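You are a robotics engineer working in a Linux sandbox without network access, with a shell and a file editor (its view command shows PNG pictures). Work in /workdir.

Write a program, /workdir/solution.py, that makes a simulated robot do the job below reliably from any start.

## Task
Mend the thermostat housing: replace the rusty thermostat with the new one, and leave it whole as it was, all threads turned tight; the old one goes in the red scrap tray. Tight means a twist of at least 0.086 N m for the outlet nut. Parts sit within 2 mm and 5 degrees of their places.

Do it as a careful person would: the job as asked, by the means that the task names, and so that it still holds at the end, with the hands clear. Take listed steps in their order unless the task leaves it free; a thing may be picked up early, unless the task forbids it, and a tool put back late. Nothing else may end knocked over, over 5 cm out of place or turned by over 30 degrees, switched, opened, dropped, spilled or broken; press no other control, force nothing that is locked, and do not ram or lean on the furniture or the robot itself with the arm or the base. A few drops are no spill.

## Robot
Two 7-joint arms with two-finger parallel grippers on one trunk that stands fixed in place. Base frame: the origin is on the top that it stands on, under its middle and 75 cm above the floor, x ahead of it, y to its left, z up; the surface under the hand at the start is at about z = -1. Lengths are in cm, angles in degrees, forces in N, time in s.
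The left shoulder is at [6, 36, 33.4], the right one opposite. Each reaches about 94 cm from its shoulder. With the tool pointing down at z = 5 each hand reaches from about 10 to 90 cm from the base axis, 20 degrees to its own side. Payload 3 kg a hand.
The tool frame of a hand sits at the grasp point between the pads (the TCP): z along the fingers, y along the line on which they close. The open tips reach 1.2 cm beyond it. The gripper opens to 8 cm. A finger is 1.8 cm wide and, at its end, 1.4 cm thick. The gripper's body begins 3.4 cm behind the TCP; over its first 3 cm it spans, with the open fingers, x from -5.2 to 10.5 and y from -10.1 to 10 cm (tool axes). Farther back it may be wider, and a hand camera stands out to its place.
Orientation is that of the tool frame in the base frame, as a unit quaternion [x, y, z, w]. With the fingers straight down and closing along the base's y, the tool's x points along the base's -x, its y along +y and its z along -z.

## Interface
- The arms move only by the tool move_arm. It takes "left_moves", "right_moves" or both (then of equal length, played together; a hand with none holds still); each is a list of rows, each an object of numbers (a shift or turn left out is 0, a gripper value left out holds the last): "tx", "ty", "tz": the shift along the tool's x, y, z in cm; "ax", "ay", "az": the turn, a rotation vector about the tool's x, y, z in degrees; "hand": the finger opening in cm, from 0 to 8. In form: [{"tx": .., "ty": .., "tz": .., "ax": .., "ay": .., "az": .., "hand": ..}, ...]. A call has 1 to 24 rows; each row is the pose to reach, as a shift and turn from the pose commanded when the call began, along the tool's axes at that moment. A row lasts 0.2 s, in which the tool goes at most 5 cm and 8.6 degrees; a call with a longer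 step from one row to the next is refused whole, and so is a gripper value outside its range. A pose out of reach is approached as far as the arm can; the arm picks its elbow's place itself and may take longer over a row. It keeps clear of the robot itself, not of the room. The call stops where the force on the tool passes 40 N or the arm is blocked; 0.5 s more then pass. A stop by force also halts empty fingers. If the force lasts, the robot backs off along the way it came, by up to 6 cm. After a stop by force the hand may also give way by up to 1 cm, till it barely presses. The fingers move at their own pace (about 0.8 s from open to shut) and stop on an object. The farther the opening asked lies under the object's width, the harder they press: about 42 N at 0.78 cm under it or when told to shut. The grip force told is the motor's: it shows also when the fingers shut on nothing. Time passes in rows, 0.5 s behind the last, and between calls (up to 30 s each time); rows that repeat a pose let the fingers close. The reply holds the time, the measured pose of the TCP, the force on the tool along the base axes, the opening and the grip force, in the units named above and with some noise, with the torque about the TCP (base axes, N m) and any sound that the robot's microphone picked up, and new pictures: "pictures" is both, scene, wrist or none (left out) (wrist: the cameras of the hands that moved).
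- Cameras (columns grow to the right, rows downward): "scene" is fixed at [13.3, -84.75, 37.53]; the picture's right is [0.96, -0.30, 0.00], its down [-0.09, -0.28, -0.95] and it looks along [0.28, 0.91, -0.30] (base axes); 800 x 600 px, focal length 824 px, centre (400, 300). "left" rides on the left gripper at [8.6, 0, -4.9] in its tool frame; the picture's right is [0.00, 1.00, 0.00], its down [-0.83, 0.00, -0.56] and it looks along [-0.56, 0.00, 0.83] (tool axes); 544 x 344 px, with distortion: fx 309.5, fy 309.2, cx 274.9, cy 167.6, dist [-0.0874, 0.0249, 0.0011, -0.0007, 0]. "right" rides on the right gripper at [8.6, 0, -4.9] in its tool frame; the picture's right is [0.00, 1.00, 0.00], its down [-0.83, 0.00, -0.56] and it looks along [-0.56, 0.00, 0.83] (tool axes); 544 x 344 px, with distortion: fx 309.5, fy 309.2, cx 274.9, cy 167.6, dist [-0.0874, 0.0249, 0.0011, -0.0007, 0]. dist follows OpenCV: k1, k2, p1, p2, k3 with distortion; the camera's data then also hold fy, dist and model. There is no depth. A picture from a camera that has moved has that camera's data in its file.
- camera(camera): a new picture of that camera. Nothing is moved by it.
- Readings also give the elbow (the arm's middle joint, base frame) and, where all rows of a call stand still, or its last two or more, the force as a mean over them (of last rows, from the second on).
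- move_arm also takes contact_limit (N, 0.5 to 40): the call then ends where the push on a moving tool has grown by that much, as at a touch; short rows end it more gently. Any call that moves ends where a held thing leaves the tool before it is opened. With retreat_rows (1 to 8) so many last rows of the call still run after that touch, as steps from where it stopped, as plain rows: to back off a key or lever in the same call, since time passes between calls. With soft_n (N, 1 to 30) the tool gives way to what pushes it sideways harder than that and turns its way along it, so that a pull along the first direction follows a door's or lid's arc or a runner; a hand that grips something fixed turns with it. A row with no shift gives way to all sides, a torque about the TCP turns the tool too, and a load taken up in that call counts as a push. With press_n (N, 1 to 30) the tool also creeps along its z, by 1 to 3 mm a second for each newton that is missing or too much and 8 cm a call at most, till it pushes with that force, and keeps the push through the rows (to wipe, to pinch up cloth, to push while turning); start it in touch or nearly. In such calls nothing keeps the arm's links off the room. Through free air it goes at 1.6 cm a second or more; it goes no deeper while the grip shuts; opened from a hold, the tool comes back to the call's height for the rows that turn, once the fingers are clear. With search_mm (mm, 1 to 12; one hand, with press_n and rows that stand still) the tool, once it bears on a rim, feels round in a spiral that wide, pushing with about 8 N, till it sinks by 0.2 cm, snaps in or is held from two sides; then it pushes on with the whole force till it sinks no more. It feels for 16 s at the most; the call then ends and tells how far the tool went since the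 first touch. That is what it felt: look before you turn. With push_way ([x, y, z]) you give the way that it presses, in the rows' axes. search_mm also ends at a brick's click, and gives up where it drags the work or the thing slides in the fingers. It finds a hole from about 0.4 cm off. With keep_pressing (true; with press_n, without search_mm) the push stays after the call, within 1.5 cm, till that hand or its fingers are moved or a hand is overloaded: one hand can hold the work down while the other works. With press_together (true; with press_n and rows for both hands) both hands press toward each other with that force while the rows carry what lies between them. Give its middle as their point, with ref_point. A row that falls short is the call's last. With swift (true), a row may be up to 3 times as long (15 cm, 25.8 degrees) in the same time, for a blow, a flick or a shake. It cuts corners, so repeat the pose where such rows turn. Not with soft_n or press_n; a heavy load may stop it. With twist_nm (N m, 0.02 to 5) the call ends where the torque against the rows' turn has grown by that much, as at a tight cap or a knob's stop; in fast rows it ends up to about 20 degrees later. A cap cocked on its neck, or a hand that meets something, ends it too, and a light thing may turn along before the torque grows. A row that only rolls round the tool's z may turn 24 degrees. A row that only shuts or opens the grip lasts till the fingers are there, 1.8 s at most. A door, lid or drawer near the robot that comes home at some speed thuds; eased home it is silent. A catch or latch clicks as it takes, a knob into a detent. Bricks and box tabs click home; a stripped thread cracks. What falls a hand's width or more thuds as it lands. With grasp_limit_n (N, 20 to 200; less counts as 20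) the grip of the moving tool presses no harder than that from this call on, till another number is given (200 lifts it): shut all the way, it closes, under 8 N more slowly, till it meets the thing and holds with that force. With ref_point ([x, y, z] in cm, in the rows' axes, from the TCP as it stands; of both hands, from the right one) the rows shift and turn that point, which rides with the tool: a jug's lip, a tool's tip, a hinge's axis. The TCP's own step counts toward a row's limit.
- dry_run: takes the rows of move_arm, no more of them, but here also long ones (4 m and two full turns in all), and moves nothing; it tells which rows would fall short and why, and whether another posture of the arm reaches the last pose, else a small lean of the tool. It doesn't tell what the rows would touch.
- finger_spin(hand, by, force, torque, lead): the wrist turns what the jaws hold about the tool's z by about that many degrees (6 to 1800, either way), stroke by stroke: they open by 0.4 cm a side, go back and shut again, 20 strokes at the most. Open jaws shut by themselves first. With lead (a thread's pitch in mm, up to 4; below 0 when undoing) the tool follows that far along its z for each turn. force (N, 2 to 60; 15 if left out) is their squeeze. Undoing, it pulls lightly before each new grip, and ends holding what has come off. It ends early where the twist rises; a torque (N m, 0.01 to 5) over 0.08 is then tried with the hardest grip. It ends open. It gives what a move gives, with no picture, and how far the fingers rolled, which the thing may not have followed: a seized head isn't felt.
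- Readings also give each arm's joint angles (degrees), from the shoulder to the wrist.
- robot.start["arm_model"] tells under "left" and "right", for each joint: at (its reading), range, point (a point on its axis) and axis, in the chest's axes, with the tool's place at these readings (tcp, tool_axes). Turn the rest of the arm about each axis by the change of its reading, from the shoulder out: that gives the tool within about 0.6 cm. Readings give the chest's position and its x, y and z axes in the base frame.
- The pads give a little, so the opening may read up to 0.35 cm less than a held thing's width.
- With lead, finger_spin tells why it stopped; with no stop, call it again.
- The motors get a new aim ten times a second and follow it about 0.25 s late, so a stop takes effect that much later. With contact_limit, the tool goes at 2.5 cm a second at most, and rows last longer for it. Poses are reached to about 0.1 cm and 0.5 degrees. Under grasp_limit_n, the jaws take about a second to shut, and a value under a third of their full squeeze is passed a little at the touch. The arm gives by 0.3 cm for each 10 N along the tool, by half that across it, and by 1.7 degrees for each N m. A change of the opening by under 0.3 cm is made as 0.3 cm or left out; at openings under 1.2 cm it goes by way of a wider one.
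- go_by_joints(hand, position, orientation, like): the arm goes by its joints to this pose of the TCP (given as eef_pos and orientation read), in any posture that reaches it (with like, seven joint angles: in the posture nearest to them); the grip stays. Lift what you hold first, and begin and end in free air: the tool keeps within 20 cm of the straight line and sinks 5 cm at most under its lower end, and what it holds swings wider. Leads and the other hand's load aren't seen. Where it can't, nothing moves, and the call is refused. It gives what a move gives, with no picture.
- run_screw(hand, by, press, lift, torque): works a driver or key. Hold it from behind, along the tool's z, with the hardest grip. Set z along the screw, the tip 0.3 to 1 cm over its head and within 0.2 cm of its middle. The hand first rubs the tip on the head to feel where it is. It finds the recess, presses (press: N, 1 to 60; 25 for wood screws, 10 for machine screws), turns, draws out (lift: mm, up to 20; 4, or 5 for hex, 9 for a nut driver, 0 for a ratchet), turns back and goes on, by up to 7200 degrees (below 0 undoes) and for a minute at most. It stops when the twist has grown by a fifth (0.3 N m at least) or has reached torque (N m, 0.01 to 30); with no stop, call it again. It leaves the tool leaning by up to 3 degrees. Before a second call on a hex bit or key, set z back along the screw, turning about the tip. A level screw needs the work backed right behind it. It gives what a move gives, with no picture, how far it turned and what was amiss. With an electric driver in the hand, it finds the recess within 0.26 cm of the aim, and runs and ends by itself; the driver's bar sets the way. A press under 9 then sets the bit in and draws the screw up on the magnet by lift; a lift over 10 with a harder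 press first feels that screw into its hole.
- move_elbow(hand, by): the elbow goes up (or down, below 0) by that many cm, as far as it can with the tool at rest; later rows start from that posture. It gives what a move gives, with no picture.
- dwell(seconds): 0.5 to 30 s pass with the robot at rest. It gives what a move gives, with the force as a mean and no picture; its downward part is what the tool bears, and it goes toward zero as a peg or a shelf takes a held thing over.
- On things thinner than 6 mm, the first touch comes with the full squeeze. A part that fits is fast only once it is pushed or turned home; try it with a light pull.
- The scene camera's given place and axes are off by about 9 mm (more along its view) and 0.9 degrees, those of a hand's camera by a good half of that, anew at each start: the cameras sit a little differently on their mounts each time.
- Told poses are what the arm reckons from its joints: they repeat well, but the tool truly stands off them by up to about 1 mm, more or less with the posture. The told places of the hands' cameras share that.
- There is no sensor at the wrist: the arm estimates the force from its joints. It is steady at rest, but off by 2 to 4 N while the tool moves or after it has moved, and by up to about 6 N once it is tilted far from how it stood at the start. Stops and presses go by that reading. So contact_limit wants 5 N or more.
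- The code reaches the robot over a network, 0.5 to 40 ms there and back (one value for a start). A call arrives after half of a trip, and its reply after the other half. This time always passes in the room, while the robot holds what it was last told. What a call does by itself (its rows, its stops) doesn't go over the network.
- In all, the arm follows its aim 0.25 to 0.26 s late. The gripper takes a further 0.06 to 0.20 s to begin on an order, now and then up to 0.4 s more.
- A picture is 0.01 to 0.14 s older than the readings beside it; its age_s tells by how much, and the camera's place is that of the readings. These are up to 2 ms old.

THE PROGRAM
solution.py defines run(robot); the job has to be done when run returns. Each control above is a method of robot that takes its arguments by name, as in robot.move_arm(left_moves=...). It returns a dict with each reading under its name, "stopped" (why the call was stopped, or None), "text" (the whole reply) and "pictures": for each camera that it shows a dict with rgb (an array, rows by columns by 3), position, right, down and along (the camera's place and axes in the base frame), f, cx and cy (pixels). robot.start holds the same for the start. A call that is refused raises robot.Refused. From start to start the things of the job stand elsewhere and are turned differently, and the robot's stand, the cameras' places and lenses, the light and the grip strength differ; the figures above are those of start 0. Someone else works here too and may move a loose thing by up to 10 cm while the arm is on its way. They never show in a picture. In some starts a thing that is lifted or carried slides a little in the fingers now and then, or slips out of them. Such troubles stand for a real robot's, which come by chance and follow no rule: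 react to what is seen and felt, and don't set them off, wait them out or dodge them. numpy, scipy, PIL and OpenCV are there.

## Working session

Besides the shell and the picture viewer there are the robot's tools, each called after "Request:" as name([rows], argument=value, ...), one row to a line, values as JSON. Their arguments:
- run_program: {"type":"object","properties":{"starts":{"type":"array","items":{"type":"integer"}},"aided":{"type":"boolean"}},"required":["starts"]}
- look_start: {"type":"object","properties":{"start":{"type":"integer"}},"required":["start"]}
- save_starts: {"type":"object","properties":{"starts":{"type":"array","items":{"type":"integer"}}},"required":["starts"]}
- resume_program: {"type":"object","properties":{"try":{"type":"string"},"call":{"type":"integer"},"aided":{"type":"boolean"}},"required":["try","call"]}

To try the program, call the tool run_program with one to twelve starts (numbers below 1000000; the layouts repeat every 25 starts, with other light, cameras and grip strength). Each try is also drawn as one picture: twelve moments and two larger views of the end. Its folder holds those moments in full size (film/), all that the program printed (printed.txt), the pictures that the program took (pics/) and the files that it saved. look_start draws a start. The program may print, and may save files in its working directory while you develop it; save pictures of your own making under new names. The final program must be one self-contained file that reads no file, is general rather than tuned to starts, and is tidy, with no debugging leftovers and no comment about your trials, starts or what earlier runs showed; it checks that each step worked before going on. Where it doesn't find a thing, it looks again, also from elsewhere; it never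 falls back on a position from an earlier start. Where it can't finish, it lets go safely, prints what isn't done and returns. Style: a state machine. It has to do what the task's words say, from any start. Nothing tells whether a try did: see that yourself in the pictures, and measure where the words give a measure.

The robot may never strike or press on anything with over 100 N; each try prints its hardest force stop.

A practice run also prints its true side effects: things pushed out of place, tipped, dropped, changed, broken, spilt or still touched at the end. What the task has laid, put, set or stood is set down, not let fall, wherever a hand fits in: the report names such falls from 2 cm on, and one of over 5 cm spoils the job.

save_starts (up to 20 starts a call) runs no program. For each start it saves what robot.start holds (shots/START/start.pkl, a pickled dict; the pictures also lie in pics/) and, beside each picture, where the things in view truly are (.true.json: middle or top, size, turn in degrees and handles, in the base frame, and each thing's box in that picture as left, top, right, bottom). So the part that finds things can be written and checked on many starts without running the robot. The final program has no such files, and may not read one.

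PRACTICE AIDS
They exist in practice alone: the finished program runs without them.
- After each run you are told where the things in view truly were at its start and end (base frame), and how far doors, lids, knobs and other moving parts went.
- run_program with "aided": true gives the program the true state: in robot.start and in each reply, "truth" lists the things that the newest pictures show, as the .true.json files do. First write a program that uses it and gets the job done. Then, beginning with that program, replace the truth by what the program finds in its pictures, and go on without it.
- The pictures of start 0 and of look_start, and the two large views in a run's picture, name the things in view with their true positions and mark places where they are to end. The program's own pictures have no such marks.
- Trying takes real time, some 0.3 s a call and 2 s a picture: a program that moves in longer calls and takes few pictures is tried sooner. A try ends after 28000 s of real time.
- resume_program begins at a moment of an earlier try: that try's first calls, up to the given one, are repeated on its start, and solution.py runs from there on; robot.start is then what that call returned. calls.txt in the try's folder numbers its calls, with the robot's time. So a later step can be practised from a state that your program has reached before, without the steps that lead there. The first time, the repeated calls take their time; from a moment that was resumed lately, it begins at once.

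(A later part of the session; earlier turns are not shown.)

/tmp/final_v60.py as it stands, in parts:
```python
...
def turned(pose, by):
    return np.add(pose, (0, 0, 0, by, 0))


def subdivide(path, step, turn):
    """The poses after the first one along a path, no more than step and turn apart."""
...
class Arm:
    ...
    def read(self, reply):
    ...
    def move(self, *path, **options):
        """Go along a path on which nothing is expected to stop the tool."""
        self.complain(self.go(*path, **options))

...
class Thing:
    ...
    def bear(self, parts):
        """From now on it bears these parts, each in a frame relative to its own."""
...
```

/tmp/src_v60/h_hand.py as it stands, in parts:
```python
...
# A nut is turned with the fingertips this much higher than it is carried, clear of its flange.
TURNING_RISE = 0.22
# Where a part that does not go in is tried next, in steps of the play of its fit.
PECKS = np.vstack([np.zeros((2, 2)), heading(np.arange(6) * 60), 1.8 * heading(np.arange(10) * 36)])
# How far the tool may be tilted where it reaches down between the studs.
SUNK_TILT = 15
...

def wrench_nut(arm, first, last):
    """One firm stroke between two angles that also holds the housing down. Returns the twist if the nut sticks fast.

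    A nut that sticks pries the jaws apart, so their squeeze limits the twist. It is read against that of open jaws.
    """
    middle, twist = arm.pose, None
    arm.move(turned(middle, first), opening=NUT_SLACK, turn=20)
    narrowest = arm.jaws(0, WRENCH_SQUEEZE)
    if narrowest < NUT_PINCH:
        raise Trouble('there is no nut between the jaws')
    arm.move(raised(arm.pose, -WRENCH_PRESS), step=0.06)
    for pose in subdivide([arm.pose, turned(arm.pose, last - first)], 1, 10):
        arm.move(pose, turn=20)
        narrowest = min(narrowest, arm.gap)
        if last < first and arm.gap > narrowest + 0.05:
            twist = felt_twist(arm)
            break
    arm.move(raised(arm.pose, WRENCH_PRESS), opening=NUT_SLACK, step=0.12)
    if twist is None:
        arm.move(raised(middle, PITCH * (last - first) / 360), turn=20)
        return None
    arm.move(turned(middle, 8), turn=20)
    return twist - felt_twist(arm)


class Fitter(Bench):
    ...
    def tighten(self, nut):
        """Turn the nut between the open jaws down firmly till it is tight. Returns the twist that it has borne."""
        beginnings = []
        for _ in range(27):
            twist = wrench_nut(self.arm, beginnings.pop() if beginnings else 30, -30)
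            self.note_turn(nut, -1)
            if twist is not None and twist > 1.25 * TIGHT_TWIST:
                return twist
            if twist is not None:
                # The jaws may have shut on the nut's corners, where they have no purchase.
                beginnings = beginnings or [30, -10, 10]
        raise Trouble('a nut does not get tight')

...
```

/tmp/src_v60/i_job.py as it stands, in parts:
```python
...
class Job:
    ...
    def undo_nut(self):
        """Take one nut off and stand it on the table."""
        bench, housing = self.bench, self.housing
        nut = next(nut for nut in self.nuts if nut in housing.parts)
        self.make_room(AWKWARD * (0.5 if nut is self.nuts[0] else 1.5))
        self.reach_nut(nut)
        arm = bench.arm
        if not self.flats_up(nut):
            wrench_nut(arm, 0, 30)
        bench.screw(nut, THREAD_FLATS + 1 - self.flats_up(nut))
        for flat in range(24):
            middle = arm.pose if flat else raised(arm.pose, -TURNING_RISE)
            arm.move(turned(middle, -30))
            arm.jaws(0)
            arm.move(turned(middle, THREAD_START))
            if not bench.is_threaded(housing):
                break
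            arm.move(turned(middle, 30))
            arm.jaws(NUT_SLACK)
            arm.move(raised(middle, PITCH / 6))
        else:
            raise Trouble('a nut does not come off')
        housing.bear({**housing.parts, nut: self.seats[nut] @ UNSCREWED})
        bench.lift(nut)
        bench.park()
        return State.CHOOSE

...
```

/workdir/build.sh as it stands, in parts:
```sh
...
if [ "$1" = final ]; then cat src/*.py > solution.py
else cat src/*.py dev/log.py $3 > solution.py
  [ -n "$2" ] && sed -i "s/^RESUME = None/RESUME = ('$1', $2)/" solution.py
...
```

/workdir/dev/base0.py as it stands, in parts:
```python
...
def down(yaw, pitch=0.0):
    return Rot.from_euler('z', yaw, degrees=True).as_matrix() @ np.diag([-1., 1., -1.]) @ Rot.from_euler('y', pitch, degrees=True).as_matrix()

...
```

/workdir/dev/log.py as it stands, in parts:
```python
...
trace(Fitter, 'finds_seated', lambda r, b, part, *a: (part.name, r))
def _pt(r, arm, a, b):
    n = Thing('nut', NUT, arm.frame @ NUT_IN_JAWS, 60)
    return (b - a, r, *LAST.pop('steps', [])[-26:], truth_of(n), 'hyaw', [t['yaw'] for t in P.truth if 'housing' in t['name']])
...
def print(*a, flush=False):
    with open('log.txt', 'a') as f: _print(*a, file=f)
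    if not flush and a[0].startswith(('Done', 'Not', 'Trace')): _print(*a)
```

```bash
cd /workdir && cat > solution.py <<'E'
import numpy as np
def run(robot):
    r=robot.start
    def yaw(r):
        x,y,_,_=r['left_orientation']; return -2*np.degrees(np.arctan2(x,y))
    def nut(): return [t['yaw'] for t in robot.camera(camera='left')['truth'] if t['name'] in ('outlet nut','thermostat housing')]
    print(yaw(r),r['left_wrist_force'],nut())
    for cyc in range(100):
        show=cyc%20==0 or cyc==99
        for name,rows in (('down',[20,40]),('ease',[-10]),('up',[-24,-30])):
            r=robot.move_arm(left_moves=[dict(az=a) for a in rows])
            if show or r['stopped']: print(cyc,name,round(yaw(r),1),r['left_wrist_force'],r['left_ft_torque'][2],r['left_finger_gap'],nut(),r['clock'],(r['stopped'] or '')[:100])
            if r['stopped']: return
        if abs(r['left_wrist_force'][2]-15)>4: r=robot.move_arm(left_moves=[dict(tz=(15-r['left_wrist_force'][2])*0.02)])
E
grep -h "wrench_nut -[0-9]* 0\.[0-9]" runs/057_*/log.txt | sed 's,  *, ,g; s,hyaw.*,,' | cut -c1-130 | head -50
```

```text
 530 895 wrench_nut -60 0.2 22/19 22/10 22/22 28/29 28/29 28/32 29/33 29/27 31/34 31/36 33/33 33/33 84/8 84/12 84/17 84/14 84/8 84
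 730 1142 wrench_nut -60 0.04 29/-25 22/1 22/7 28/22 28/22 29/23 29/24 29/14 31/11 33/12 33/9 33/4 84/6 84/4 84/2 84/9 84/11 84/10
 755 1162 wrench_nut -40 0.06 26/10 26/16 34/31 34/25 36/29 36/24 38/21 38/8 38/-7 38/-1 38/3 89/4 89/8 89/9 89/20 89/11 89/3 89/-
 778 1181 wrench_nut -20 0.2 34/18 34/23 34/18 36/21 36/21 38/24 38/14 38/18 38/28 89/-10 89/-8 89/-10 89/3 89/3 89/7 89/12 89/8 
 947 1404 wrench_nut -60 0.29 22/-4 22/0 22/12 26/26 33/32 33/34 34/36 34/18 34/16 36/19 36/24 38/30 38/30 87/1 87/-3 87/-5 87/0 8
 528 904 wrench_nut -60 0.21 23/11 23/16 23/30 26/26 34/25 34/35 34/42 34/32 36/31 38/30 38/29 38/22 38/24 89/10 89/9 89/7 89/8 89
 706 1137 wrench_nut -60 0.18 22/6 22/7 23/25 26/33 33/27 33/27 34/32 34/31 34/30 36/29 36/31 38/31 38/33 87/13 87/13 87/12 87/9 8
 882 1363 wrench_nut -60 0.14 23/11 23/4 25/14 26/29 34/19 34/18 34/20 34/23 36/23 36/28 38/24 38/23 38/16 87/8 87/10 87/8 87/9 87
 561 939 wrench_nut -60 0.33 26/17 26/26 26/35 30/32 36/49 36/51 39/58 39/62 39/58 39/52 41/49 41/55 41/49 81/23 81/23 81/26 81/20
 752 1179 wrench_nut -60 0.28 26/16 26/23 26/36 28/34 36/57 36/64 36/57 36/52 39/53 39/46 39/42 39/41 41/44 89/25 89/24 89/19 89/2
 929 1408 wrench_nut -60 0.29 26/20 26/16 26/39 28/35 36/30 36/32 36/31 39/41 39/41 39/23 39/31 39/37 41/29 89/11 89/0 89/-4 89/5 
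 558 948 wrench_nut -60 0.26 26/8 26/5 27/-11 30/23 37/26 38/24 38/27 39/26 39/26 39/23 40/30 40/29 40/22 80/0 80/-2 80/-3 80/-2 8
 735 1176 wrench_nut -60 0.08 26/-2 26/19 26/25 32/18 32/14 33/12 34/10 34/11 34/12 36/12 36/16 37/13 87/4 87/9 87/4 87/2 87/1 87/
 759 1196 wrench_nut -40 0.21 24/4 30/25 30/25 30/22 31/27 32/17 32/26 33/25 34/20 34/13 84/7 84/6 84/3 84/-1 84/0 84/-2 84/-4 84/
 935 1422 wrench_nut -60 0.28 24/9 24/3 24/26 27/31 34/19 34/20 34/28 36/25 36/23 37/28 37/21 37/30 38/19 88/-8 88/-10 88/-6 88/-5
 546 935 wrench_nut -60 0.23 23/3 23/-5 23/25 29/23 29/19 29/13 29/14 29/22 32/26 32/19 34/9 34/26 82/-2 82/-7 82/-6 82/-9 82/4 82
 716 1159 wrench_nut -60 0.22 23/11 23/-6 23/15 26/13 34/25 34/26 37/28 37/20 37/18 37/23 37/26 37/14 37/29 88/-3 88/-2 88/-4 88/-
 886 1383 wrench_nut -60 0.14 23/2 23/-5 23/3 26/28 34/11 34/14 34/30 34/18 34/5 37/13 37/31 37/20 37/16 88/-14 88/-2 88/8 88/9 88
 597 1007 wrench_nut -60 0.32 25/-20 25/2 25/-6 32/13 32/13 32/5 35/14 35/16 35/17 35/12 35/6 39/6 88/-19 88/-14 88/-23 88/-27 88/
 784 1246 wrench_nut -60 0.31 25/-18 25/-15 25/-8 29/16 39/14 39/8 39/2 39/5 39/15 39/13 39/4 39/1 39/-2 82/-21 82/-23 82/-34 82/-
 954 1465 wrench_nut -60 0.01 22/-23 22/-26 22/10 25/12 35/-13 35/-19 35/-10 39/-7 39/-5 39/-14 39/-25 39/-32 39/-27 88/-33 88/-19
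 979 1485 wrench_nut -40 0.11 25/-22 25/16 35/16 35/7 35/2 39/-3 39/4 39/9 39/12 39/7 39/6 88/5 88/-1 88/-3 88/-8 88/-10 88/-9 88/
1002 1504 wrench_nut -20 0.08 35/-12 35/-7 35/-1 35/-5 39/-9 39/-16 39/-12 39/-19 39/-19 88/-22 88/-21 88/-21 88/-22 88/-18 88/-19
1029 1526 wrench_nut -60 0.13 39/-22 35/-17 25/-44 25/-8 35/-21 35/-13 35/-11 35/-11 35/-1 39/-11 39/-15 39/-26 39/-29 88/-30 88/-
 786 1156 wrench_nut -60 0.08 25/19 25/12 25/33 30/30 35/19 38/26 38/21 38/35 38/21 38/11 38/19 40/13 40/17 90/17 90/15 90/11 90/1
 810 1176 wrench_nut -40 0.24 23/15 30/25 30/29 30/32 32/41 32/29 32/26 35/32 35/20 35/28 85/-2 85/-11 85/20 85/6 85/3 85/1 85/16 
 987 1405 wrench_nut -60 0.16 25/8 25/11 25/25 30/40 38/30 40/15 40/18 40/17 40/18 40/17 40/21 40/23 40/21 80/2 80/12 80/-3 80/10 
1176 1643 wrench_nut -60 0.16 23/2 23/13 23/18 27/31 35/23 35/33 35/20 35/28 35/31 35/31 38/20 38/18 38/26 88/2 88/13 88/15 88/10 
 623 1044 wrench_nut -60 0.2 29/3 37/14 37/15 37/21 37/14 41/4 41/12 41/9 41/12 41/9 79/-27 79/-16 79/1 79/-4 79/-2 79/-11 79/-11 
 817 1287 wrench_nut -60 0.16 25/19 33/11 37/13 37/15 37/11 37/4 37/4 37/2 37/-2 37/-9 86/-19 86/-24 86/-12 86/-12 86/-5 86/-12 86
1004 1538 wrench_nut -60 0.13 22/1 22/-2 22/13 25/7 33/11 33/15 33/16 33/15 37/16 37/20 37/16 37/4 37/-4 86/-6 86/-3 86/-3 86/4 86
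 917 1805 wrench_nut -60 0.22 30/15 31/17 31/14 31/13 33/14 33/13 33/14 35/17 35/14 85/3 85/0 85/-3 85/-2 85/-8 85/-9 85/-11 85/-1
1110 2147 wrench_nut -60 0.17 33/6 33/12 33/17 35/20 37/14 37/20 37/17 37/14 39/13 87/-12 87/-4 87/-1 87/-3 87/-9 87/-4 87/0 87/9 
1286 2474 wrench_nut -60 0.33 22/15 22/18 24/3 31/39 31/41 33/33 33/38 33/40 35/36 37/21 37/22 37/24 87/11 87/6 87/7 87/-9 87/-12 
 528 903 wrench_nut -60 0.19 22/4 22/4 25/15 28/31 28/17 28/27 31/26 31/31 31/7 34/19 34/14 34/19 82/3 82/4 82/3 82/0 82/-2 82/-1 
 698 1134 wrench_nut -60 0.16 25/-4 25/2 25/5 31/26 31/18 34/16 34/21 34/23 34/17 34/19 38/19 38/19 89/9 89/7 89/1 89/2 89/1 89/6 
 876 1368 wrench_nut -60 0.17 22/6 22/-5 25/11 25/11 34/14 34/25 34/30 38/30 38/20 38/21 38/12 38/22 38/16 89/4 89/6 89/9 89/7 89/
 585 966 wrench_nut -60 0.18 23/-4 23/16 23/19 29/43 29/39 29/43 32/36 32/33 32/17 34/31 34/34 34/27 85/10 85/14 85/22 85/14 85/27
 753 1184 wrench_nut -60 0.24 23/16 23/12 23/34 29/34 29/30 29/17 32/35 32/42 34/36 34/39 34/32 34/30 85/13 85/32 85/5 85/-3 85/-7
 928 1413 wrench_nut -60 0.2 23/20 23/-2 23/6 26/44 34/31 34/33 34/40 34/40 37/26 37/31 37/21 37/30 37/11 88/8 88/6 88/6 88/14 88/
 642 1502 wrench_nut -60 0.11 22/5 22/-2 22/-1 29/10 29/16 33/20 33/12 33/9 33/9 33/2 36/1 36/-2 84/-17 84/2 84/3 84/-1 84/-3 84/-
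 817 1819 wrench_nut -60 0.24 26/-6 26/2 22/17 29/8 29/19 29/22 33/20 33/13 33/9 33/11 33/12 36/5 84/-11 84/-7 84/-13 84/-8 84/-9 
1003 2136 wrench_nut -60 0.26 22/-11 22/2 22/13 29/16 29/19 33/17 33/18 33/19 33/21 33/19 33/21 36/19 84/-10 84/-10 84/-11 84/-7 8
```

Request:
resume_program(try="042_start414", call=777, aided=true)

```text
start 414: the program ran to its end; ended at 1355 s after 157 calls; force stops 1, the hardest at 104 N; side effects: th nut1 is still touched; picture: runs/061_start414/film.png
truly, at the start (base frame, cm): thermostat housing middle [15.5, -17.3, 3.6], turned -125.0 degrees; new thermostat middle [32.4, -11.2, 1.5], turned 113.0 degrees; water outlet middle [17.2, -18.0, 7.7], turned -125.0 degrees; outlet nut middle [20.4, -20.2, 7.2], turned -125.0 degrees; outlet nut middle [16.6, -12.3, 7.2], turned -125.0 degrees; outlet nut middle [11.7, -19.5, 7.2], turned -125.0 degrees; rusty thermostat middle [16.2, -17.3, 3.7], turned -125.0 degrees; scrap top [23.3, 26.6, -0.1], turned -94.0 degrees; leaflet middle [52.5, 8.3, 12.7], turned -91.0 degrees
truly, at the end (base frame, cm): thermostat housing middle [25.5, 0.2, 3.6], turned -125.0 degrees; new thermostat middle [26.3, 0.2, 3.7], turned -86.0 degrees; water outlet middle [27.3, -0.6, 7.7], turned -125.0 degrees; outlet nut middle [30.4, -2.7, 7.2], turned -125.0 degrees; outlet nut middle [26.7, 5.1, 7.2], turned 2.0 degrees; outlet nut middle [18.1, -18.1, 0.0], turned 30.0 degrees; red scrap tray middle [23.3, 26.6, 1.0], turned -94.0 degrees; leaflet middle [52.5, 8.3, 12.7], turned -91.0 degrees
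-63.75563295950477 [-2.5, 5.2, 16.8] [-125.0, -125.0, 27.0, 30.0]
0 down -103.4 [-1.0, 6.4, 18.4] 0.25 1.26 [-125.0, -125.0, -7.0, 30.0] 1229.0 
0 ease -94.5 [-0.6, 4.0, 17.3] -0.05 1.23 [-125.0, -125.0, -7.0, 30.0] 1229.8 
0 up -63.9 [0.8, 3.3, 15.3] 0.14 1.23 [-125.0, -125.0, 24.0, 30.0] 1230.8 
20 down -103.6 [-2.4, -1.9, 15.6] 0.29 1.26 [-125.0, -125.0, -8.0, 30.0] 1281.3 
20 ease -94.2 [2.2, 2.0, 15.5] -0.08 1.23 [-125.0, -125.0, -7.0, 30.0] 1282.2 
20 up -63.9 [1.5, 0.6, 13.9] 0.07 1.23 [-125.0, -125.0, 24.0, 30.0] 1283.2 
40 down -103.5 [-2.8, -0.5, 18.9] 0.4 1.26 [-125.0, -125.0, -8.0, 30.0] 1334.5 
40 ease -94.4 [-0.6, 1.3, 19.4] -0.24 1.23 [-125.0, -125.0, -7.0, 30.0] 1335.2 
40 up -64.1 [2.9, -1.2, 15.9] 0.13 1.23 [-125.0, -125.0, 23.0, 30.0] 1336.2 
48 down -88.5 [-1.3, 3.1, 2.6] 0.04 1.26 [-125.0, -125.0, 2.0, 30.0] 1355.3 stopped in row 2 (left hand): the force on the tool passed its limit at 104 N (the readings are from
```

```bash
cd /workdir && cp /tmp/final_v60.py solution.py
```

```text
(no output)
```

```bash
cd /workdir && cmp solution.py /tmp/final_v60.py && diff -r src /tmp/src_v60 && python - <<'E'
def sub(path, old, new):
    s = open(path).read()
    assert s.count(old) == 1, (path, old, s.count(old))
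    open(path, 'w').write(s.replace(old, new))
h = 'src/h_hand.py'
sub(h, '''TURNING_RISE = 0.22
''', '''TURNING_RISE = 0.22
# The angles at which a tightening stroke pauses; it sweeps through those at which a nut comes to bear.
RUN_DOWN = (30, 20, -10, -20, -30)
''')
sub(h, '''def wrench_nut(arm, first, last):
    """One firm stroke between two angles that also holds the housing down. Returns the twist if the nut sticks fast.
''', '''def wrench_nut(arm, angles):
    """One firm stroke through the angles that also holds the housing down. Returns the twist if the nut sticks fast.
''')
sub(h, '''    middle, twist = arm.pose, None
    arm.move(turned(middle, first)''', '''    middle, twist, first, last = arm.pose, None, angles[0], angles[-1]
    arm.move(turned(middle, first)''')
sub(h, '''    for pose in subdivide([arm.pose, turned(arm.pose, last - first)], 1, 10):
        arm.move(pose, turn=20)
''', '''    for change in np.diff(angles):
        arm.move(turned(arm.pose, change), turn=20)
''')
sub(h, "wrench_nut(self.arm, beginnings.pop() if beginnings else 30, -30)", "wrench_nut(self.arm, range(beginnings.pop(), -40, -10) if beginnings else RUN_DOWN)")
sub('src/i_job.py', 'wrench_nut(arm, 0, 30)', 'wrench_nut(arm, (0, 30))')
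sub('dev/log.py', 'def _pt(r, arm, a, b):\n', 'def _pt(r, arm, angles):\n    a, b = angles[0], angles[-1]\n')
E
grep -n "wrench_nut" src/*.py; awk 'length>120' src/*.py; ./build.sh final && diff /tmp/final_v60.py solution.py
```

```text
src/h_hand.py:70:def wrench_nut(arm, angles):
src/h_hand.py:404:            twist = wrench_nut(self.arm, range(beginnings.pop(), -40, -10) if beginnings else RUN_DOWN)
src/i_job.py:169:            wrench_nut(arm, (0, 30))
1985 solution.py
1202a1203,1204
> # The angles at which a tightening stroke pauses; it sweeps through those at which a nut comes to bear.
> RUN_DOWN = (30, 20, -10, -20, -30)
1263,1264c1265,1266
< def wrench_nut(arm, first, last):
<     """One firm stroke between two angles that also holds the housing down. Returns the twist if the nut sticks fast.
---
> def wrench_nut(arm, angles):
>     """One firm stroke through the angles that also holds the housing down. Returns the twist if the nut sticks fast.
1268c1270
<     middle, twist = arm.pose, None
---
>     middle, twist, first, last = arm.pose, None, angles[0], angles[-1]
1274,1275c1276,1277
<     for pose in subdivide([arm.pose, turned(arm.pose, last - first)], 1, 10):
<         arm.move(pose, turn=20)
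---
>     for change in np.diff(angles):
>         arm.move(turned(arm.pose, change), turn=20)
1597c1599
<             twist = wrench_nut(self.arm, beginnings.pop() if beginnings else 30, -30)
---
>             twist = wrench_nut(self.arm, range(beginnings.pop(), -40, -10) if beginnings else RUN_DOWN)
1789c1791
<             wrench_nut(arm, 0, 30)
---
>             wrench_nut(arm, (0, 30))
```

Request:
run_program(starts=[3000,3001,3004,3006,3008,3011,3013,3014,3015,3017,3021,3023])

```text
start 3000: the program ran to its end; ended at 1380 s after 858 calls; force stops 0; side effects: none; picture: runs/062_start3000/film.png
truly, at the start (base frame, cm): thermostat housing middle [20.7, -6.7, 3.8], turned -86.0 degrees; new thermostat middle [22.6, -26.7, 1.7], turned 70.0 degrees; water outlet middle [22.5, -6.2, 7.8], turned -86.0 degrees; outlet nut middle [26.3, -5.9, 7.4], turned -86.0 degrees; outlet nut middle [18.5, -2.1, 7.4], turned -86.0 degrees; outlet nut middle [19.1, -10.7, 7.4], turned -86.0 degrees; scrap top [17.3, 9.8, 0.0], turned -78.0 degrees; leaflet middle [49.9, -9.6, 12.9], turned -67.0 degrees
truly, at the end (base frame, cm): thermostat housing middle [20.7, -6.9, 3.8], turned -86.0 degrees; water outlet middle [22.5, -6.3, 7.8], turned -86.0 degrees; outlet nut middle [26.3, -6.1, 7.4], turned 31.0 degrees; outlet nut middle [18.5, -2.3, 7.4], turned 32.0 degrees; outlet nut middle [19.1, -10.9, 7.4], turned -149.0 degrees; rusty thermostat middle [17.6, 7.8, 2.1], turned -129.0 degrees; scrap top [17.3, 9.8, 0.0], turned -78.0 degrees; leaflet middle [49.9, -9.6, 12.9], turned -67.0 degrees; red scrap tray middle [17.3, 9.8, 1.1], turned -78.0 degrees
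Done. Twists of the nuts: 0.27 N m, 0.17 N m, 0.20 N m

start 3001: the program ran to its end; ended at 1344 s after 827 calls; force stops 0; side effects: none; picture: runs/062_start3001/film.png
truly, at the start (base frame, cm): thermostat housing middle [20.0, -12.0, 4.1], turned -72.0 degrees; new thermostat middle [33.2, -25.9, 2.0], turned 172.0 degrees; water outlet middle [21.6, -11.0, 8.2], turned -72.0 degrees; outlet nut middle [25.2, -9.8, 7.7], turned -72.0 degrees; outlet nut middle [16.7, -8.1, 7.7], turned -72.0 degrees; outlet nut middle [19.5, -16.3, 7.7], turned -72.0 degrees; scrap top [15.0, 21.2, 0.4], turned -80.0 degrees; leaflet middle [50.0, -8.7, 13.2], turned -75.0 degrees
truly, at the end (base frame, cm): thermostat housing middle [20.1, -12.1, 4.1], turned -70.0 degrees; new thermostat middle [20.5, -11.4, 4.2], turned 171.0 degrees; water outlet middle [21.6, -11.0, 8.2], turned -71.0 degrees; outlet nut middle [25.2, -9.7, 7.7], turned 47.0 degrees; outlet nut middle [16.7, -8.2, 7.7], turned -133.0 degrees; outlet nut middle [19.6, -16.3, 7.7], turned -14.0 degrees; rusty thermostat middle [15.8, 18.8, 2.4], turned -170.0 degrees; leaflet middle [50.0, -8.7, 13.2], turned -75.0 degrees
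Done. Twists of the nuts: 0.15 N m, 0.19 N m, 0.20 N m

start 3004: the program ran to its end; ended at 1406 s after 902 calls; force stops 0; side effects: none; picture: runs/062_start3004/film.png
truly, at the start (base frame, cm): thermostat housing middle [21.7, -21.9, 3.9], turned -59.0 degrees; new thermostat middle [27.1, -37.0, 1.9], turned 109.0 degrees; water outlet middle [23.1, -20.6, 8.0], turned -59.0 degrees; outlet nut middle [26.3, -18.6, 7.5], turned -59.0 degrees; outlet nut middle [17.7, -18.8, 7.5], turned -59.0 degrees; outlet nut middle [22.1, -26.2, 7.5], turned -59.0 degrees; scrap top [17.6, 10.2, 0.2], turned -77.0 degrees; leaflet middle [43.4, -2.7, 13.0], turned -66.0 degrees
truly, at the end (base frame, cm): thermostat housing middle [21.7, -21.9, 3.9], turned -59.0 degrees; water outlet middle [23.1, -20.5, 8.0], turned -59.0 degrees; outlet nut middle [26.3, -18.6, 7.5], turned 58.0 degrees; outlet nut middle [17.6, -18.7, 7.5], turned 179.0 degrees; outlet nut middle [22.1, -26.2, 7.5], turned -123.0 degrees; rusty thermostat middle [17.9, 8.1, 2.3], turned -128.0 degrees; scrap top [17.6, 10.2, 0.2], turned -77.0 degrees; leaflet middle [43.4, -2.7, 13.0], turned -66.0 degrees; red scrap tray middle [17.6, 10.2, 1.3], turned -77.0 degrees
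Done. Twists of the nuts: 0.30 N m, 0.20 N m, 0.20 N m

start 3006: the program ran to its end; ended at 1512 s after 954 calls; force stops 0; side effects: none; picture: runs/062_start3006/film.png
truly, at the start (base frame, cm): thermostat housing middle [7.6, -14.6, 3.6], turned -22.0 degrees; new thermostat middle [26.5, -10.4, 1.5], turned -109.0 degrees; water outlet middle [7.9, -12.7, 7.6], turned -22.0 degrees; outlet nut middle [9.3, -9.2, 7.1], turned -22.0 degrees; outlet nut middle [2.5, -14.5, 7.1], turned -22.0 degrees; scrap top [11.4, 13.3, -0.2], turned -81.0 degrees; leaflet middle [44.8, -17.0, 12.7], turned -87.0 degrees
truly, at the end (base frame, cm): thermostat housing middle [7.7, -14.6, 3.6], turned -22.0 degrees; water outlet middle [8.0, -12.7, 7.6], turned -23.0 degrees; outlet nut middle [9.4, -9.2, 7.2], turned -24.0 degrees; outlet nut middle [2.6, -14.5, 7.2], turned -85.0 degrees; outlet nut middle [10.6, -17.8, 7.2], turned 94.0 degrees; rusty thermostat middle [11.6, 11.2, 1.9], turned -66.0 degrees; scrap top [11.4, 13.3, -0.2], turned -81.0 degrees; leaflet middle [44.8, -17.0, 12.7], turned -87.0 degrees; red scrap tray middle [11.4, 13.3, 0.9], turned -81.0 degrees
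SCRAP_OLD: the right arm stopped: stopped in row 15 (right hand): the held thing left the tool; the commanded pose is now the measured one
RECOVER: the rusty thermostat has slipped out of the fingers
Done. Twists of the nuts: 0.18 N m, 0.18 N m, 0.21 N m

start 3008: the program ran to its end; ended at 1462 s after 935 calls; force stops 0; side effects: none; picture: runs/062_start3008/film.png
truly, at the start (base frame, cm): thermostat housing middle [20.3, -2.4, 4.0], turned -116.0 degrees; new thermostat middle [11.7, -22.4, 1.9], turned 146.0 degrees; water outlet middle [22.2, -2.8, 8.0], turned -116.0 degrees; outlet nut middle [25.6, -4.5, 7.5], turned -116.0 degrees; outlet nut middle [20.8, 2.7, 7.5], turned -116.0 degrees; outlet nut middle [17.0, -5.1, 7.5], turned -116.0 degrees; rusty thermostat middle [21.1, -2.3, 4.1], turned -116.0 degrees; scrap top [19.6, 18.7, 0.2], turned -88.0 degrees; leaflet middle [44.7, 0.2, 13.1], turned -85.0 degrees
truly, at the end (base frame, cm): thermostat housing middle [20.2, -2.4, 4.0], turned -116.0 degrees; new thermostat middle [21.0, -2.4, 4.1], turned 84.0 degrees; water outlet middle [22.2, -2.8, 8.0], turned -116.0 degrees; outlet nut middle [25.5, -4.5, 7.6], turned 122.0 degrees; outlet nut middle [20.6, 2.7, 7.6], turned 1.0 degrees; outlet nut middle [16.9, -5.1, 7.6], turned 2.0 degrees; rusty thermostat middle [19.5, 18.7, 2.3], turned 123.0 degrees; scrap top [19.6, 18.7, 0.2], turned -88.0 degrees; leaflet middle [44.7, 0.2, 13.1], turned -85.0 degrees; red scrap tray middle [19.6, 18.7, 1.3], turned -88.0 degrees
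Done. Twists of the nuts: 0.18 N m, 0.22 N m, 0.18 N m

start 3011: the program ran to its end; ended at 1820 s after 1213 calls; force stops 0; side effects: none; picture: runs/062_start3011/film.png
truly, at the start (base frame, cm): thermostat housing middle [22.2, -18.7, 3.9], turned -42.0 degrees; new thermostat middle [7.0, -11.3, 1.8], turned -28.0 degrees; water outlet middle [23.1, -17.0, 7.9], turned -42.0 degrees; outlet nut middle [25.6, -14.2, 7.5], turned -42.0 degrees; outlet nut middle [17.4, -16.9, 7.5], turned -42.0 degrees; outlet nut middle [23.9, -22.7, 7.5], turned -42.0 degrees; leaflet middle [45.1, -4.1, 13.0], turned -90.0 degrees
truly, at the end (base frame, cm): thermostat housing middle [22.2, -18.7, 3.9], turned -42.0 degrees; water outlet middle [23.2, -17.1, 7.9], turned -42.0 degrees; outlet nut middle [25.6, -14.2, 7.5], turned -135.0 degrees; outlet nut middle [17.4, -16.9, 7.5], turned -105.0 degrees; outlet nut middle [23.9, -22.7, 7.5], turned -104.0 degrees; rusty thermostat middle [21.5, 17.2, 2.2], turned -159.0 degrees; scrap top [21.3, 19.6, 0.1], turned -93.0 degrees; leaflet middle [45.6, -4.1, 13.0], turned -92.0 degrees; red scrap tray middle [21.3, 19.6, 1.2], turned -93.0 degrees
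FIT_NUT: the left arm stopped: stopped in row 6 (left hand): the held thing left the tool; the commanded pose is now the measured one
RECOVER: the nut has slipped out of the fingers
STAND_UP: no hand gets there
STAND_UP: the nut was put down askew
STAND_UP: the left arm stopped: stopped in row 4 (left hand): the held thing left the tool; the commanded pose is now the measured one
RECOVER: the nut has slipped out of the fingers
Done. Twists of the nuts: 0.26 N m, 0.14 N m, 0.19 N m

start 3013: the program ran to its end; ended at 1436 s after 939 calls; force stops 0; side effects: none; picture: runs/062_start3013/film.png
truly, at the start (base frame, cm): thermostat housing middle [19.3, 17.7, 3.3], turned 43.0 degrees; new thermostat middle [0.6, 16.2, 1.2], turned 59.0 degrees; water outlet middle [17.7, 18.8, 7.3], turned 43.0 degrees; outlet nut middle [15.1, 21.5, 6.9], turned 43.0 degrees; outlet nut middle [17.0, 13.1, 6.9], turned 43.0 degrees; outlet nut middle [23.4, 19.0, 6.9], turned 43.0 degrees; scrap top [10.4, -11.9, -0.5], turned 91.0 degrees
truly, at the end (base frame, cm): thermostat housing middle [19.3, 17.6, 3.3], turned 43.0 degrees; new thermostat middle [18.4, 17.8, 3.4], turned 13.0 degrees; water outlet middle [17.6, 18.6, 7.3], turned 43.0 degrees; outlet nut middle [15.1, 21.4, 6.9], turned -140.0 degrees; outlet nut middle [17.0, 13.0, 6.9], turned 100.0 degrees; outlet nut middle [23.4, 18.9, 6.9], turned 162.0 degrees; rusty thermostat middle [10.9, -11.9, 1.6], turned 80.0 degrees; scrap top [10.4, -11.9, -0.5], turned 91.0 degrees; red scrap tray middle [10.4, -11.9, 0.6], turned 91.0 degrees
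Done. Twists of the nuts: 0.14 N m, 0.17 N m, 0.13 N m

start 3014: the program ran to its end; ended at 1404 s after 892 calls; force stops 0; side effects: none; picture: runs/062_start3014/film.png
truly, at the start (base frame, cm): thermostat housing middle [15.5, -17.3, 3.8], turned -125.0 degrees; new thermostat middle [32.4, -11.2, 1.7], turned 113.0 degrees; water outlet middle [17.2, -18.0, 7.9], turned -125.0 degrees; outlet nut middle [20.4, -20.2, 7.4], turned -125.0 degrees; outlet nut middle [16.6, -12.3, 7.4], turned -125.0 degrees; outlet nut middle [11.7, -19.5, 7.4], turned -125.0 degrees; rusty thermostat middle [16.2, -17.3, 3.9], turned -125.0 degrees; scrap top [23.3, 26.6, 0.1], turned -94.0 degrees; leaflet middle [52.5, 8.3, 12.9], turned -91.0 degrees
truly, at the end (base frame, cm): thermostat housing middle [15.5, -17.3, 3.8], turned -125.0 degrees; new thermostat middle [16.4, -17.3, 3.9], turned 156.0 degrees; water outlet middle [17.3, -18.0, 7.9], turned -125.0 degrees; outlet nut middle [20.4, -20.1, 7.4], turned -6.0 degrees; outlet nut middle [16.7, -12.3, 7.4], turned 171.0 degrees; outlet nut middle [11.8, -19.4, 7.4], turned -10.0 degrees; rusty thermostat middle [23.0, 24.3, 2.1], turned 118.0 degrees; scrap top [23.3, 26.6, 0.1], turned -94.0 degrees; leaflet middle [52.5, 8.3, 12.9], turned -91.0 degrees
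Done. Twists of the nuts: 0.22 N m, 0.20 N m, 0.26 N m

start 3015: the program ran to its end; ended at 1526 s after 978 calls; force stops 0; side effects: none; picture: runs/062_start3015/film.png
truly, at the start (base frame, cm): thermostat housing middle [9.4, -20.1, 3.6], turned -67.0 degrees; water outlet middle [11.0, -18.9, 7.6], turned -67.0 degrees; outlet nut middle [14.4, -17.5, 7.2], turned -67.0 degrees; outlet nut middle [5.8, -16.4, 7.2], turned -67.0 degrees; outlet nut middle [9.2, -24.4, 7.2], turned -67.0 degrees; rusty thermostat middle [9.8, -19.4, 3.7], turned -67.0 degrees; scrap top [21.1, 7.2, -0.2], turned -102.0 degrees; leaflet middle [44.1, -22.3, 12.7], turned -95.0 degrees; red scrap tray middle [21.1, 7.2, 0.9], turned -102.0 degrees
truly, at the end (base frame, cm): thermostat housing middle [9.4, -20.2, 3.6], turned -68.0 degrees; new thermostat middle [9.8, -19.6, 3.7], turned -127.0 degrees; water outlet middle [11.0, -19.2, 7.6], turned -68.0 degrees; outlet nut middle [14.5, -17.7, 7.2], turned -69.0 degrees; outlet nut middle [5.9, -16.5, 7.2], turned 49.0 degrees; outlet nut middle [9.2, -24.5, 7.2], turned 49.0 degrees; rusty thermostat middle [20.8, 5.2, 1.9], turned -73.0 degrees; scrap top [21.1, 7.2, -0.2], turned -102.0 degrees; red scrap tray middle [21.1, 7.2, 0.9], turned -102.0 degrees; leaflet middle [44.1, -22.3, 12.7], turned -95.0 degrees
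UNDO_NUT: something stands where the housing was to go
Done. Twists of the nuts: 0.22 N m, 0.16 N m, 0.15 N m

start 3017: the program ran to its end; ended at 1465 s after 923 calls; force stops 0; side effects: none; picture: runs/062_start3017/film.png
truly, at the start (base frame, cm): thermostat housing middle [15.4, 11.0, 3.8], turned -120.0 degrees; new thermostat middle [11.5, -20.8, 1.8], turned -92.0 degrees; water outlet middle [17.2, 10.5, 7.9], turned -120.0 degrees; outlet nut middle [20.5, 8.6, 7.4], turned -120.0 degrees; outlet nut middle [16.1, 16.1, 7.4], turned -120.0 degrees; outlet nut middle [11.8, 8.6, 7.4], turned -120.0 degrees; scrap top [25.6, 29.3, 0.1], turned -103.0 degrees; leaflet middle [44.2, -12.4, 12.9], turned -106.0 degrees
truly, at the end (base frame, cm): thermostat housing middle [15.3, 11.1, 3.8], turned -120.0 degrees; new thermostat middle [16.1, 11.1, 4.0], turned 179.0 degrees; water outlet middle [17.1, 10.5, 7.9], turned -120.0 degrees; outlet nut middle [20.4, 8.6, 7.4], turned 177.0 degrees; outlet nut middle [16.1, 16.1, 7.4], turned 174.0 degrees; outlet nut middle [11.8, 8.6, 7.4], turned -122.0 degrees; rusty thermostat middle [25.2, 27.3, 2.2], turned 87.0 degrees; scrap top [25.6, 29.3, 0.1], turned -103.0 degrees; leaflet middle [44.2, -12.4, 12.9], turned -106.0 degrees
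Done. Twists of the nuts: 0.32 N m, 0.19 N m, 0.11 N m

start 3021: the program ran to its end; ended at 2012 s after 902 calls; force stops 0; side effects: none; picture: runs/062_start3021/film.png
truly, at the start (base frame, cm): thermostat housing middle [21.6, -8.4, 3.4], turned -112.0 degrees; new thermostat middle [3.1, -16.3, 1.4], turned 147.0 degrees; water outlet middle [23.5, -8.7, 7.5], turned -112.0 degrees; outlet nut middle [27.0, -10.0, 7.0], turned -112.0 degrees; outlet nut middle [21.6, -3.3, 7.0], turned -112.0 degrees; outlet nut middle [18.4, -11.3, 7.0], turned -112.0 degrees; scrap top [19.8, 18.9, -0.3], turned -90.0 degrees; leaflet middle [43.8, 4.1, 12.5], turned -86.0 degrees
truly, at the end (base frame, cm): thermostat housing middle [22.0, -8.4, 3.4], turned -113.0 degrees; new thermostat middle [22.7, -8.3, 3.6], turned 138.0 degrees; water outlet middle [23.9, -8.8, 7.5], turned -112.0 degrees; outlet nut middle [27.4, -10.2, 7.0], turned -114.0 degrees; outlet nut middle [22.1, -3.3, 7.0], turned -54.0 degrees; outlet nut middle [18.8, -11.3, 7.0], turned 5.0 degrees; rusty thermostat middle [20.3, 16.9, 1.8], turned -160.0 degrees; scrap top [19.8, 18.9, -0.3], turned -90.0 degrees; leaflet middle [43.8, 4.1, 12.5], turned -86.0 degrees; red scrap tray middle [19.8, 18.9, 0.8], turned -90.0 degrees
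Done. Twists of the nuts: 0.18 N m, 0.14 N m, 0.13 N m

start 3023: the program ran to its end; ended at 6159 s after 5013 calls; force stops 0; side effects: none; picture: runs/062_start3023/film.png
truly, at the start (base frame, cm): thermostat housing middle [16.5, 10.7, 3.2], turned 119.0 degrees; new thermostat middle [-1.4, 19.8, 1.1], turned 123.0 degrees; water outlet middle [15.1, 9.4, 7.2], turned 119.0 degrees; outlet nut middle [20.4, 7.4, 6.8], turned 119.0 degrees; outlet nut middle [16.2, 15.0, 6.8], turned 119.0 degrees
truly, at the end (base frame, cm): thermostat housing middle [26.1, 10.4, 3.2], turned 121.0 degrees; new thermostat middle [31.6, -14.1, 1.2], turned 162.0 degrees; water outlet middle [20.5, -4.9, 2.0], turned 30.0 degrees; outlet nut middle [29.9, -5.1, -0.4], turned -90.0 degrees; outlet nut middle [11.0, 15.0, -0.4], turned 90.0 degrees; outlet nut middle [30.0, 25.1, -0.4], turned 31.0 degrees; rusty thermostat middle [5.3, -13.5, 1.5], turned 178.0 degrees; scrap top [3.3, -13.8, -0.6], turned -173.0 degrees
FIT_NEW: the right arm stopped: stopped in row 4 (right hand): the held thing left the tool; the commanded pose is now the measured one
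RECOVER: the new thermostat has slipped out of the fingers
SEARCH: the new thermostat is nowhere to be seen
SEARCH: the new thermostat is nowhere to be seen
SEARCH: the new thermostat is nowhere to be seen
SEARCH: the new thermostat is nowhere to be seen
SEARCH: the new thermostat is nowhere to be seen
SEARCH: the new thermostat is nowhere to be seen
SEARCH: the new thermostat is nowhere to be seen
SEARCH: the new thermostat is nowhere to be seen
SEARCH: the new thermostat is nowhere to be seen
Not done: seating the new thermostat, refitting the outlet, tightening the nuts, putting the housing back
```

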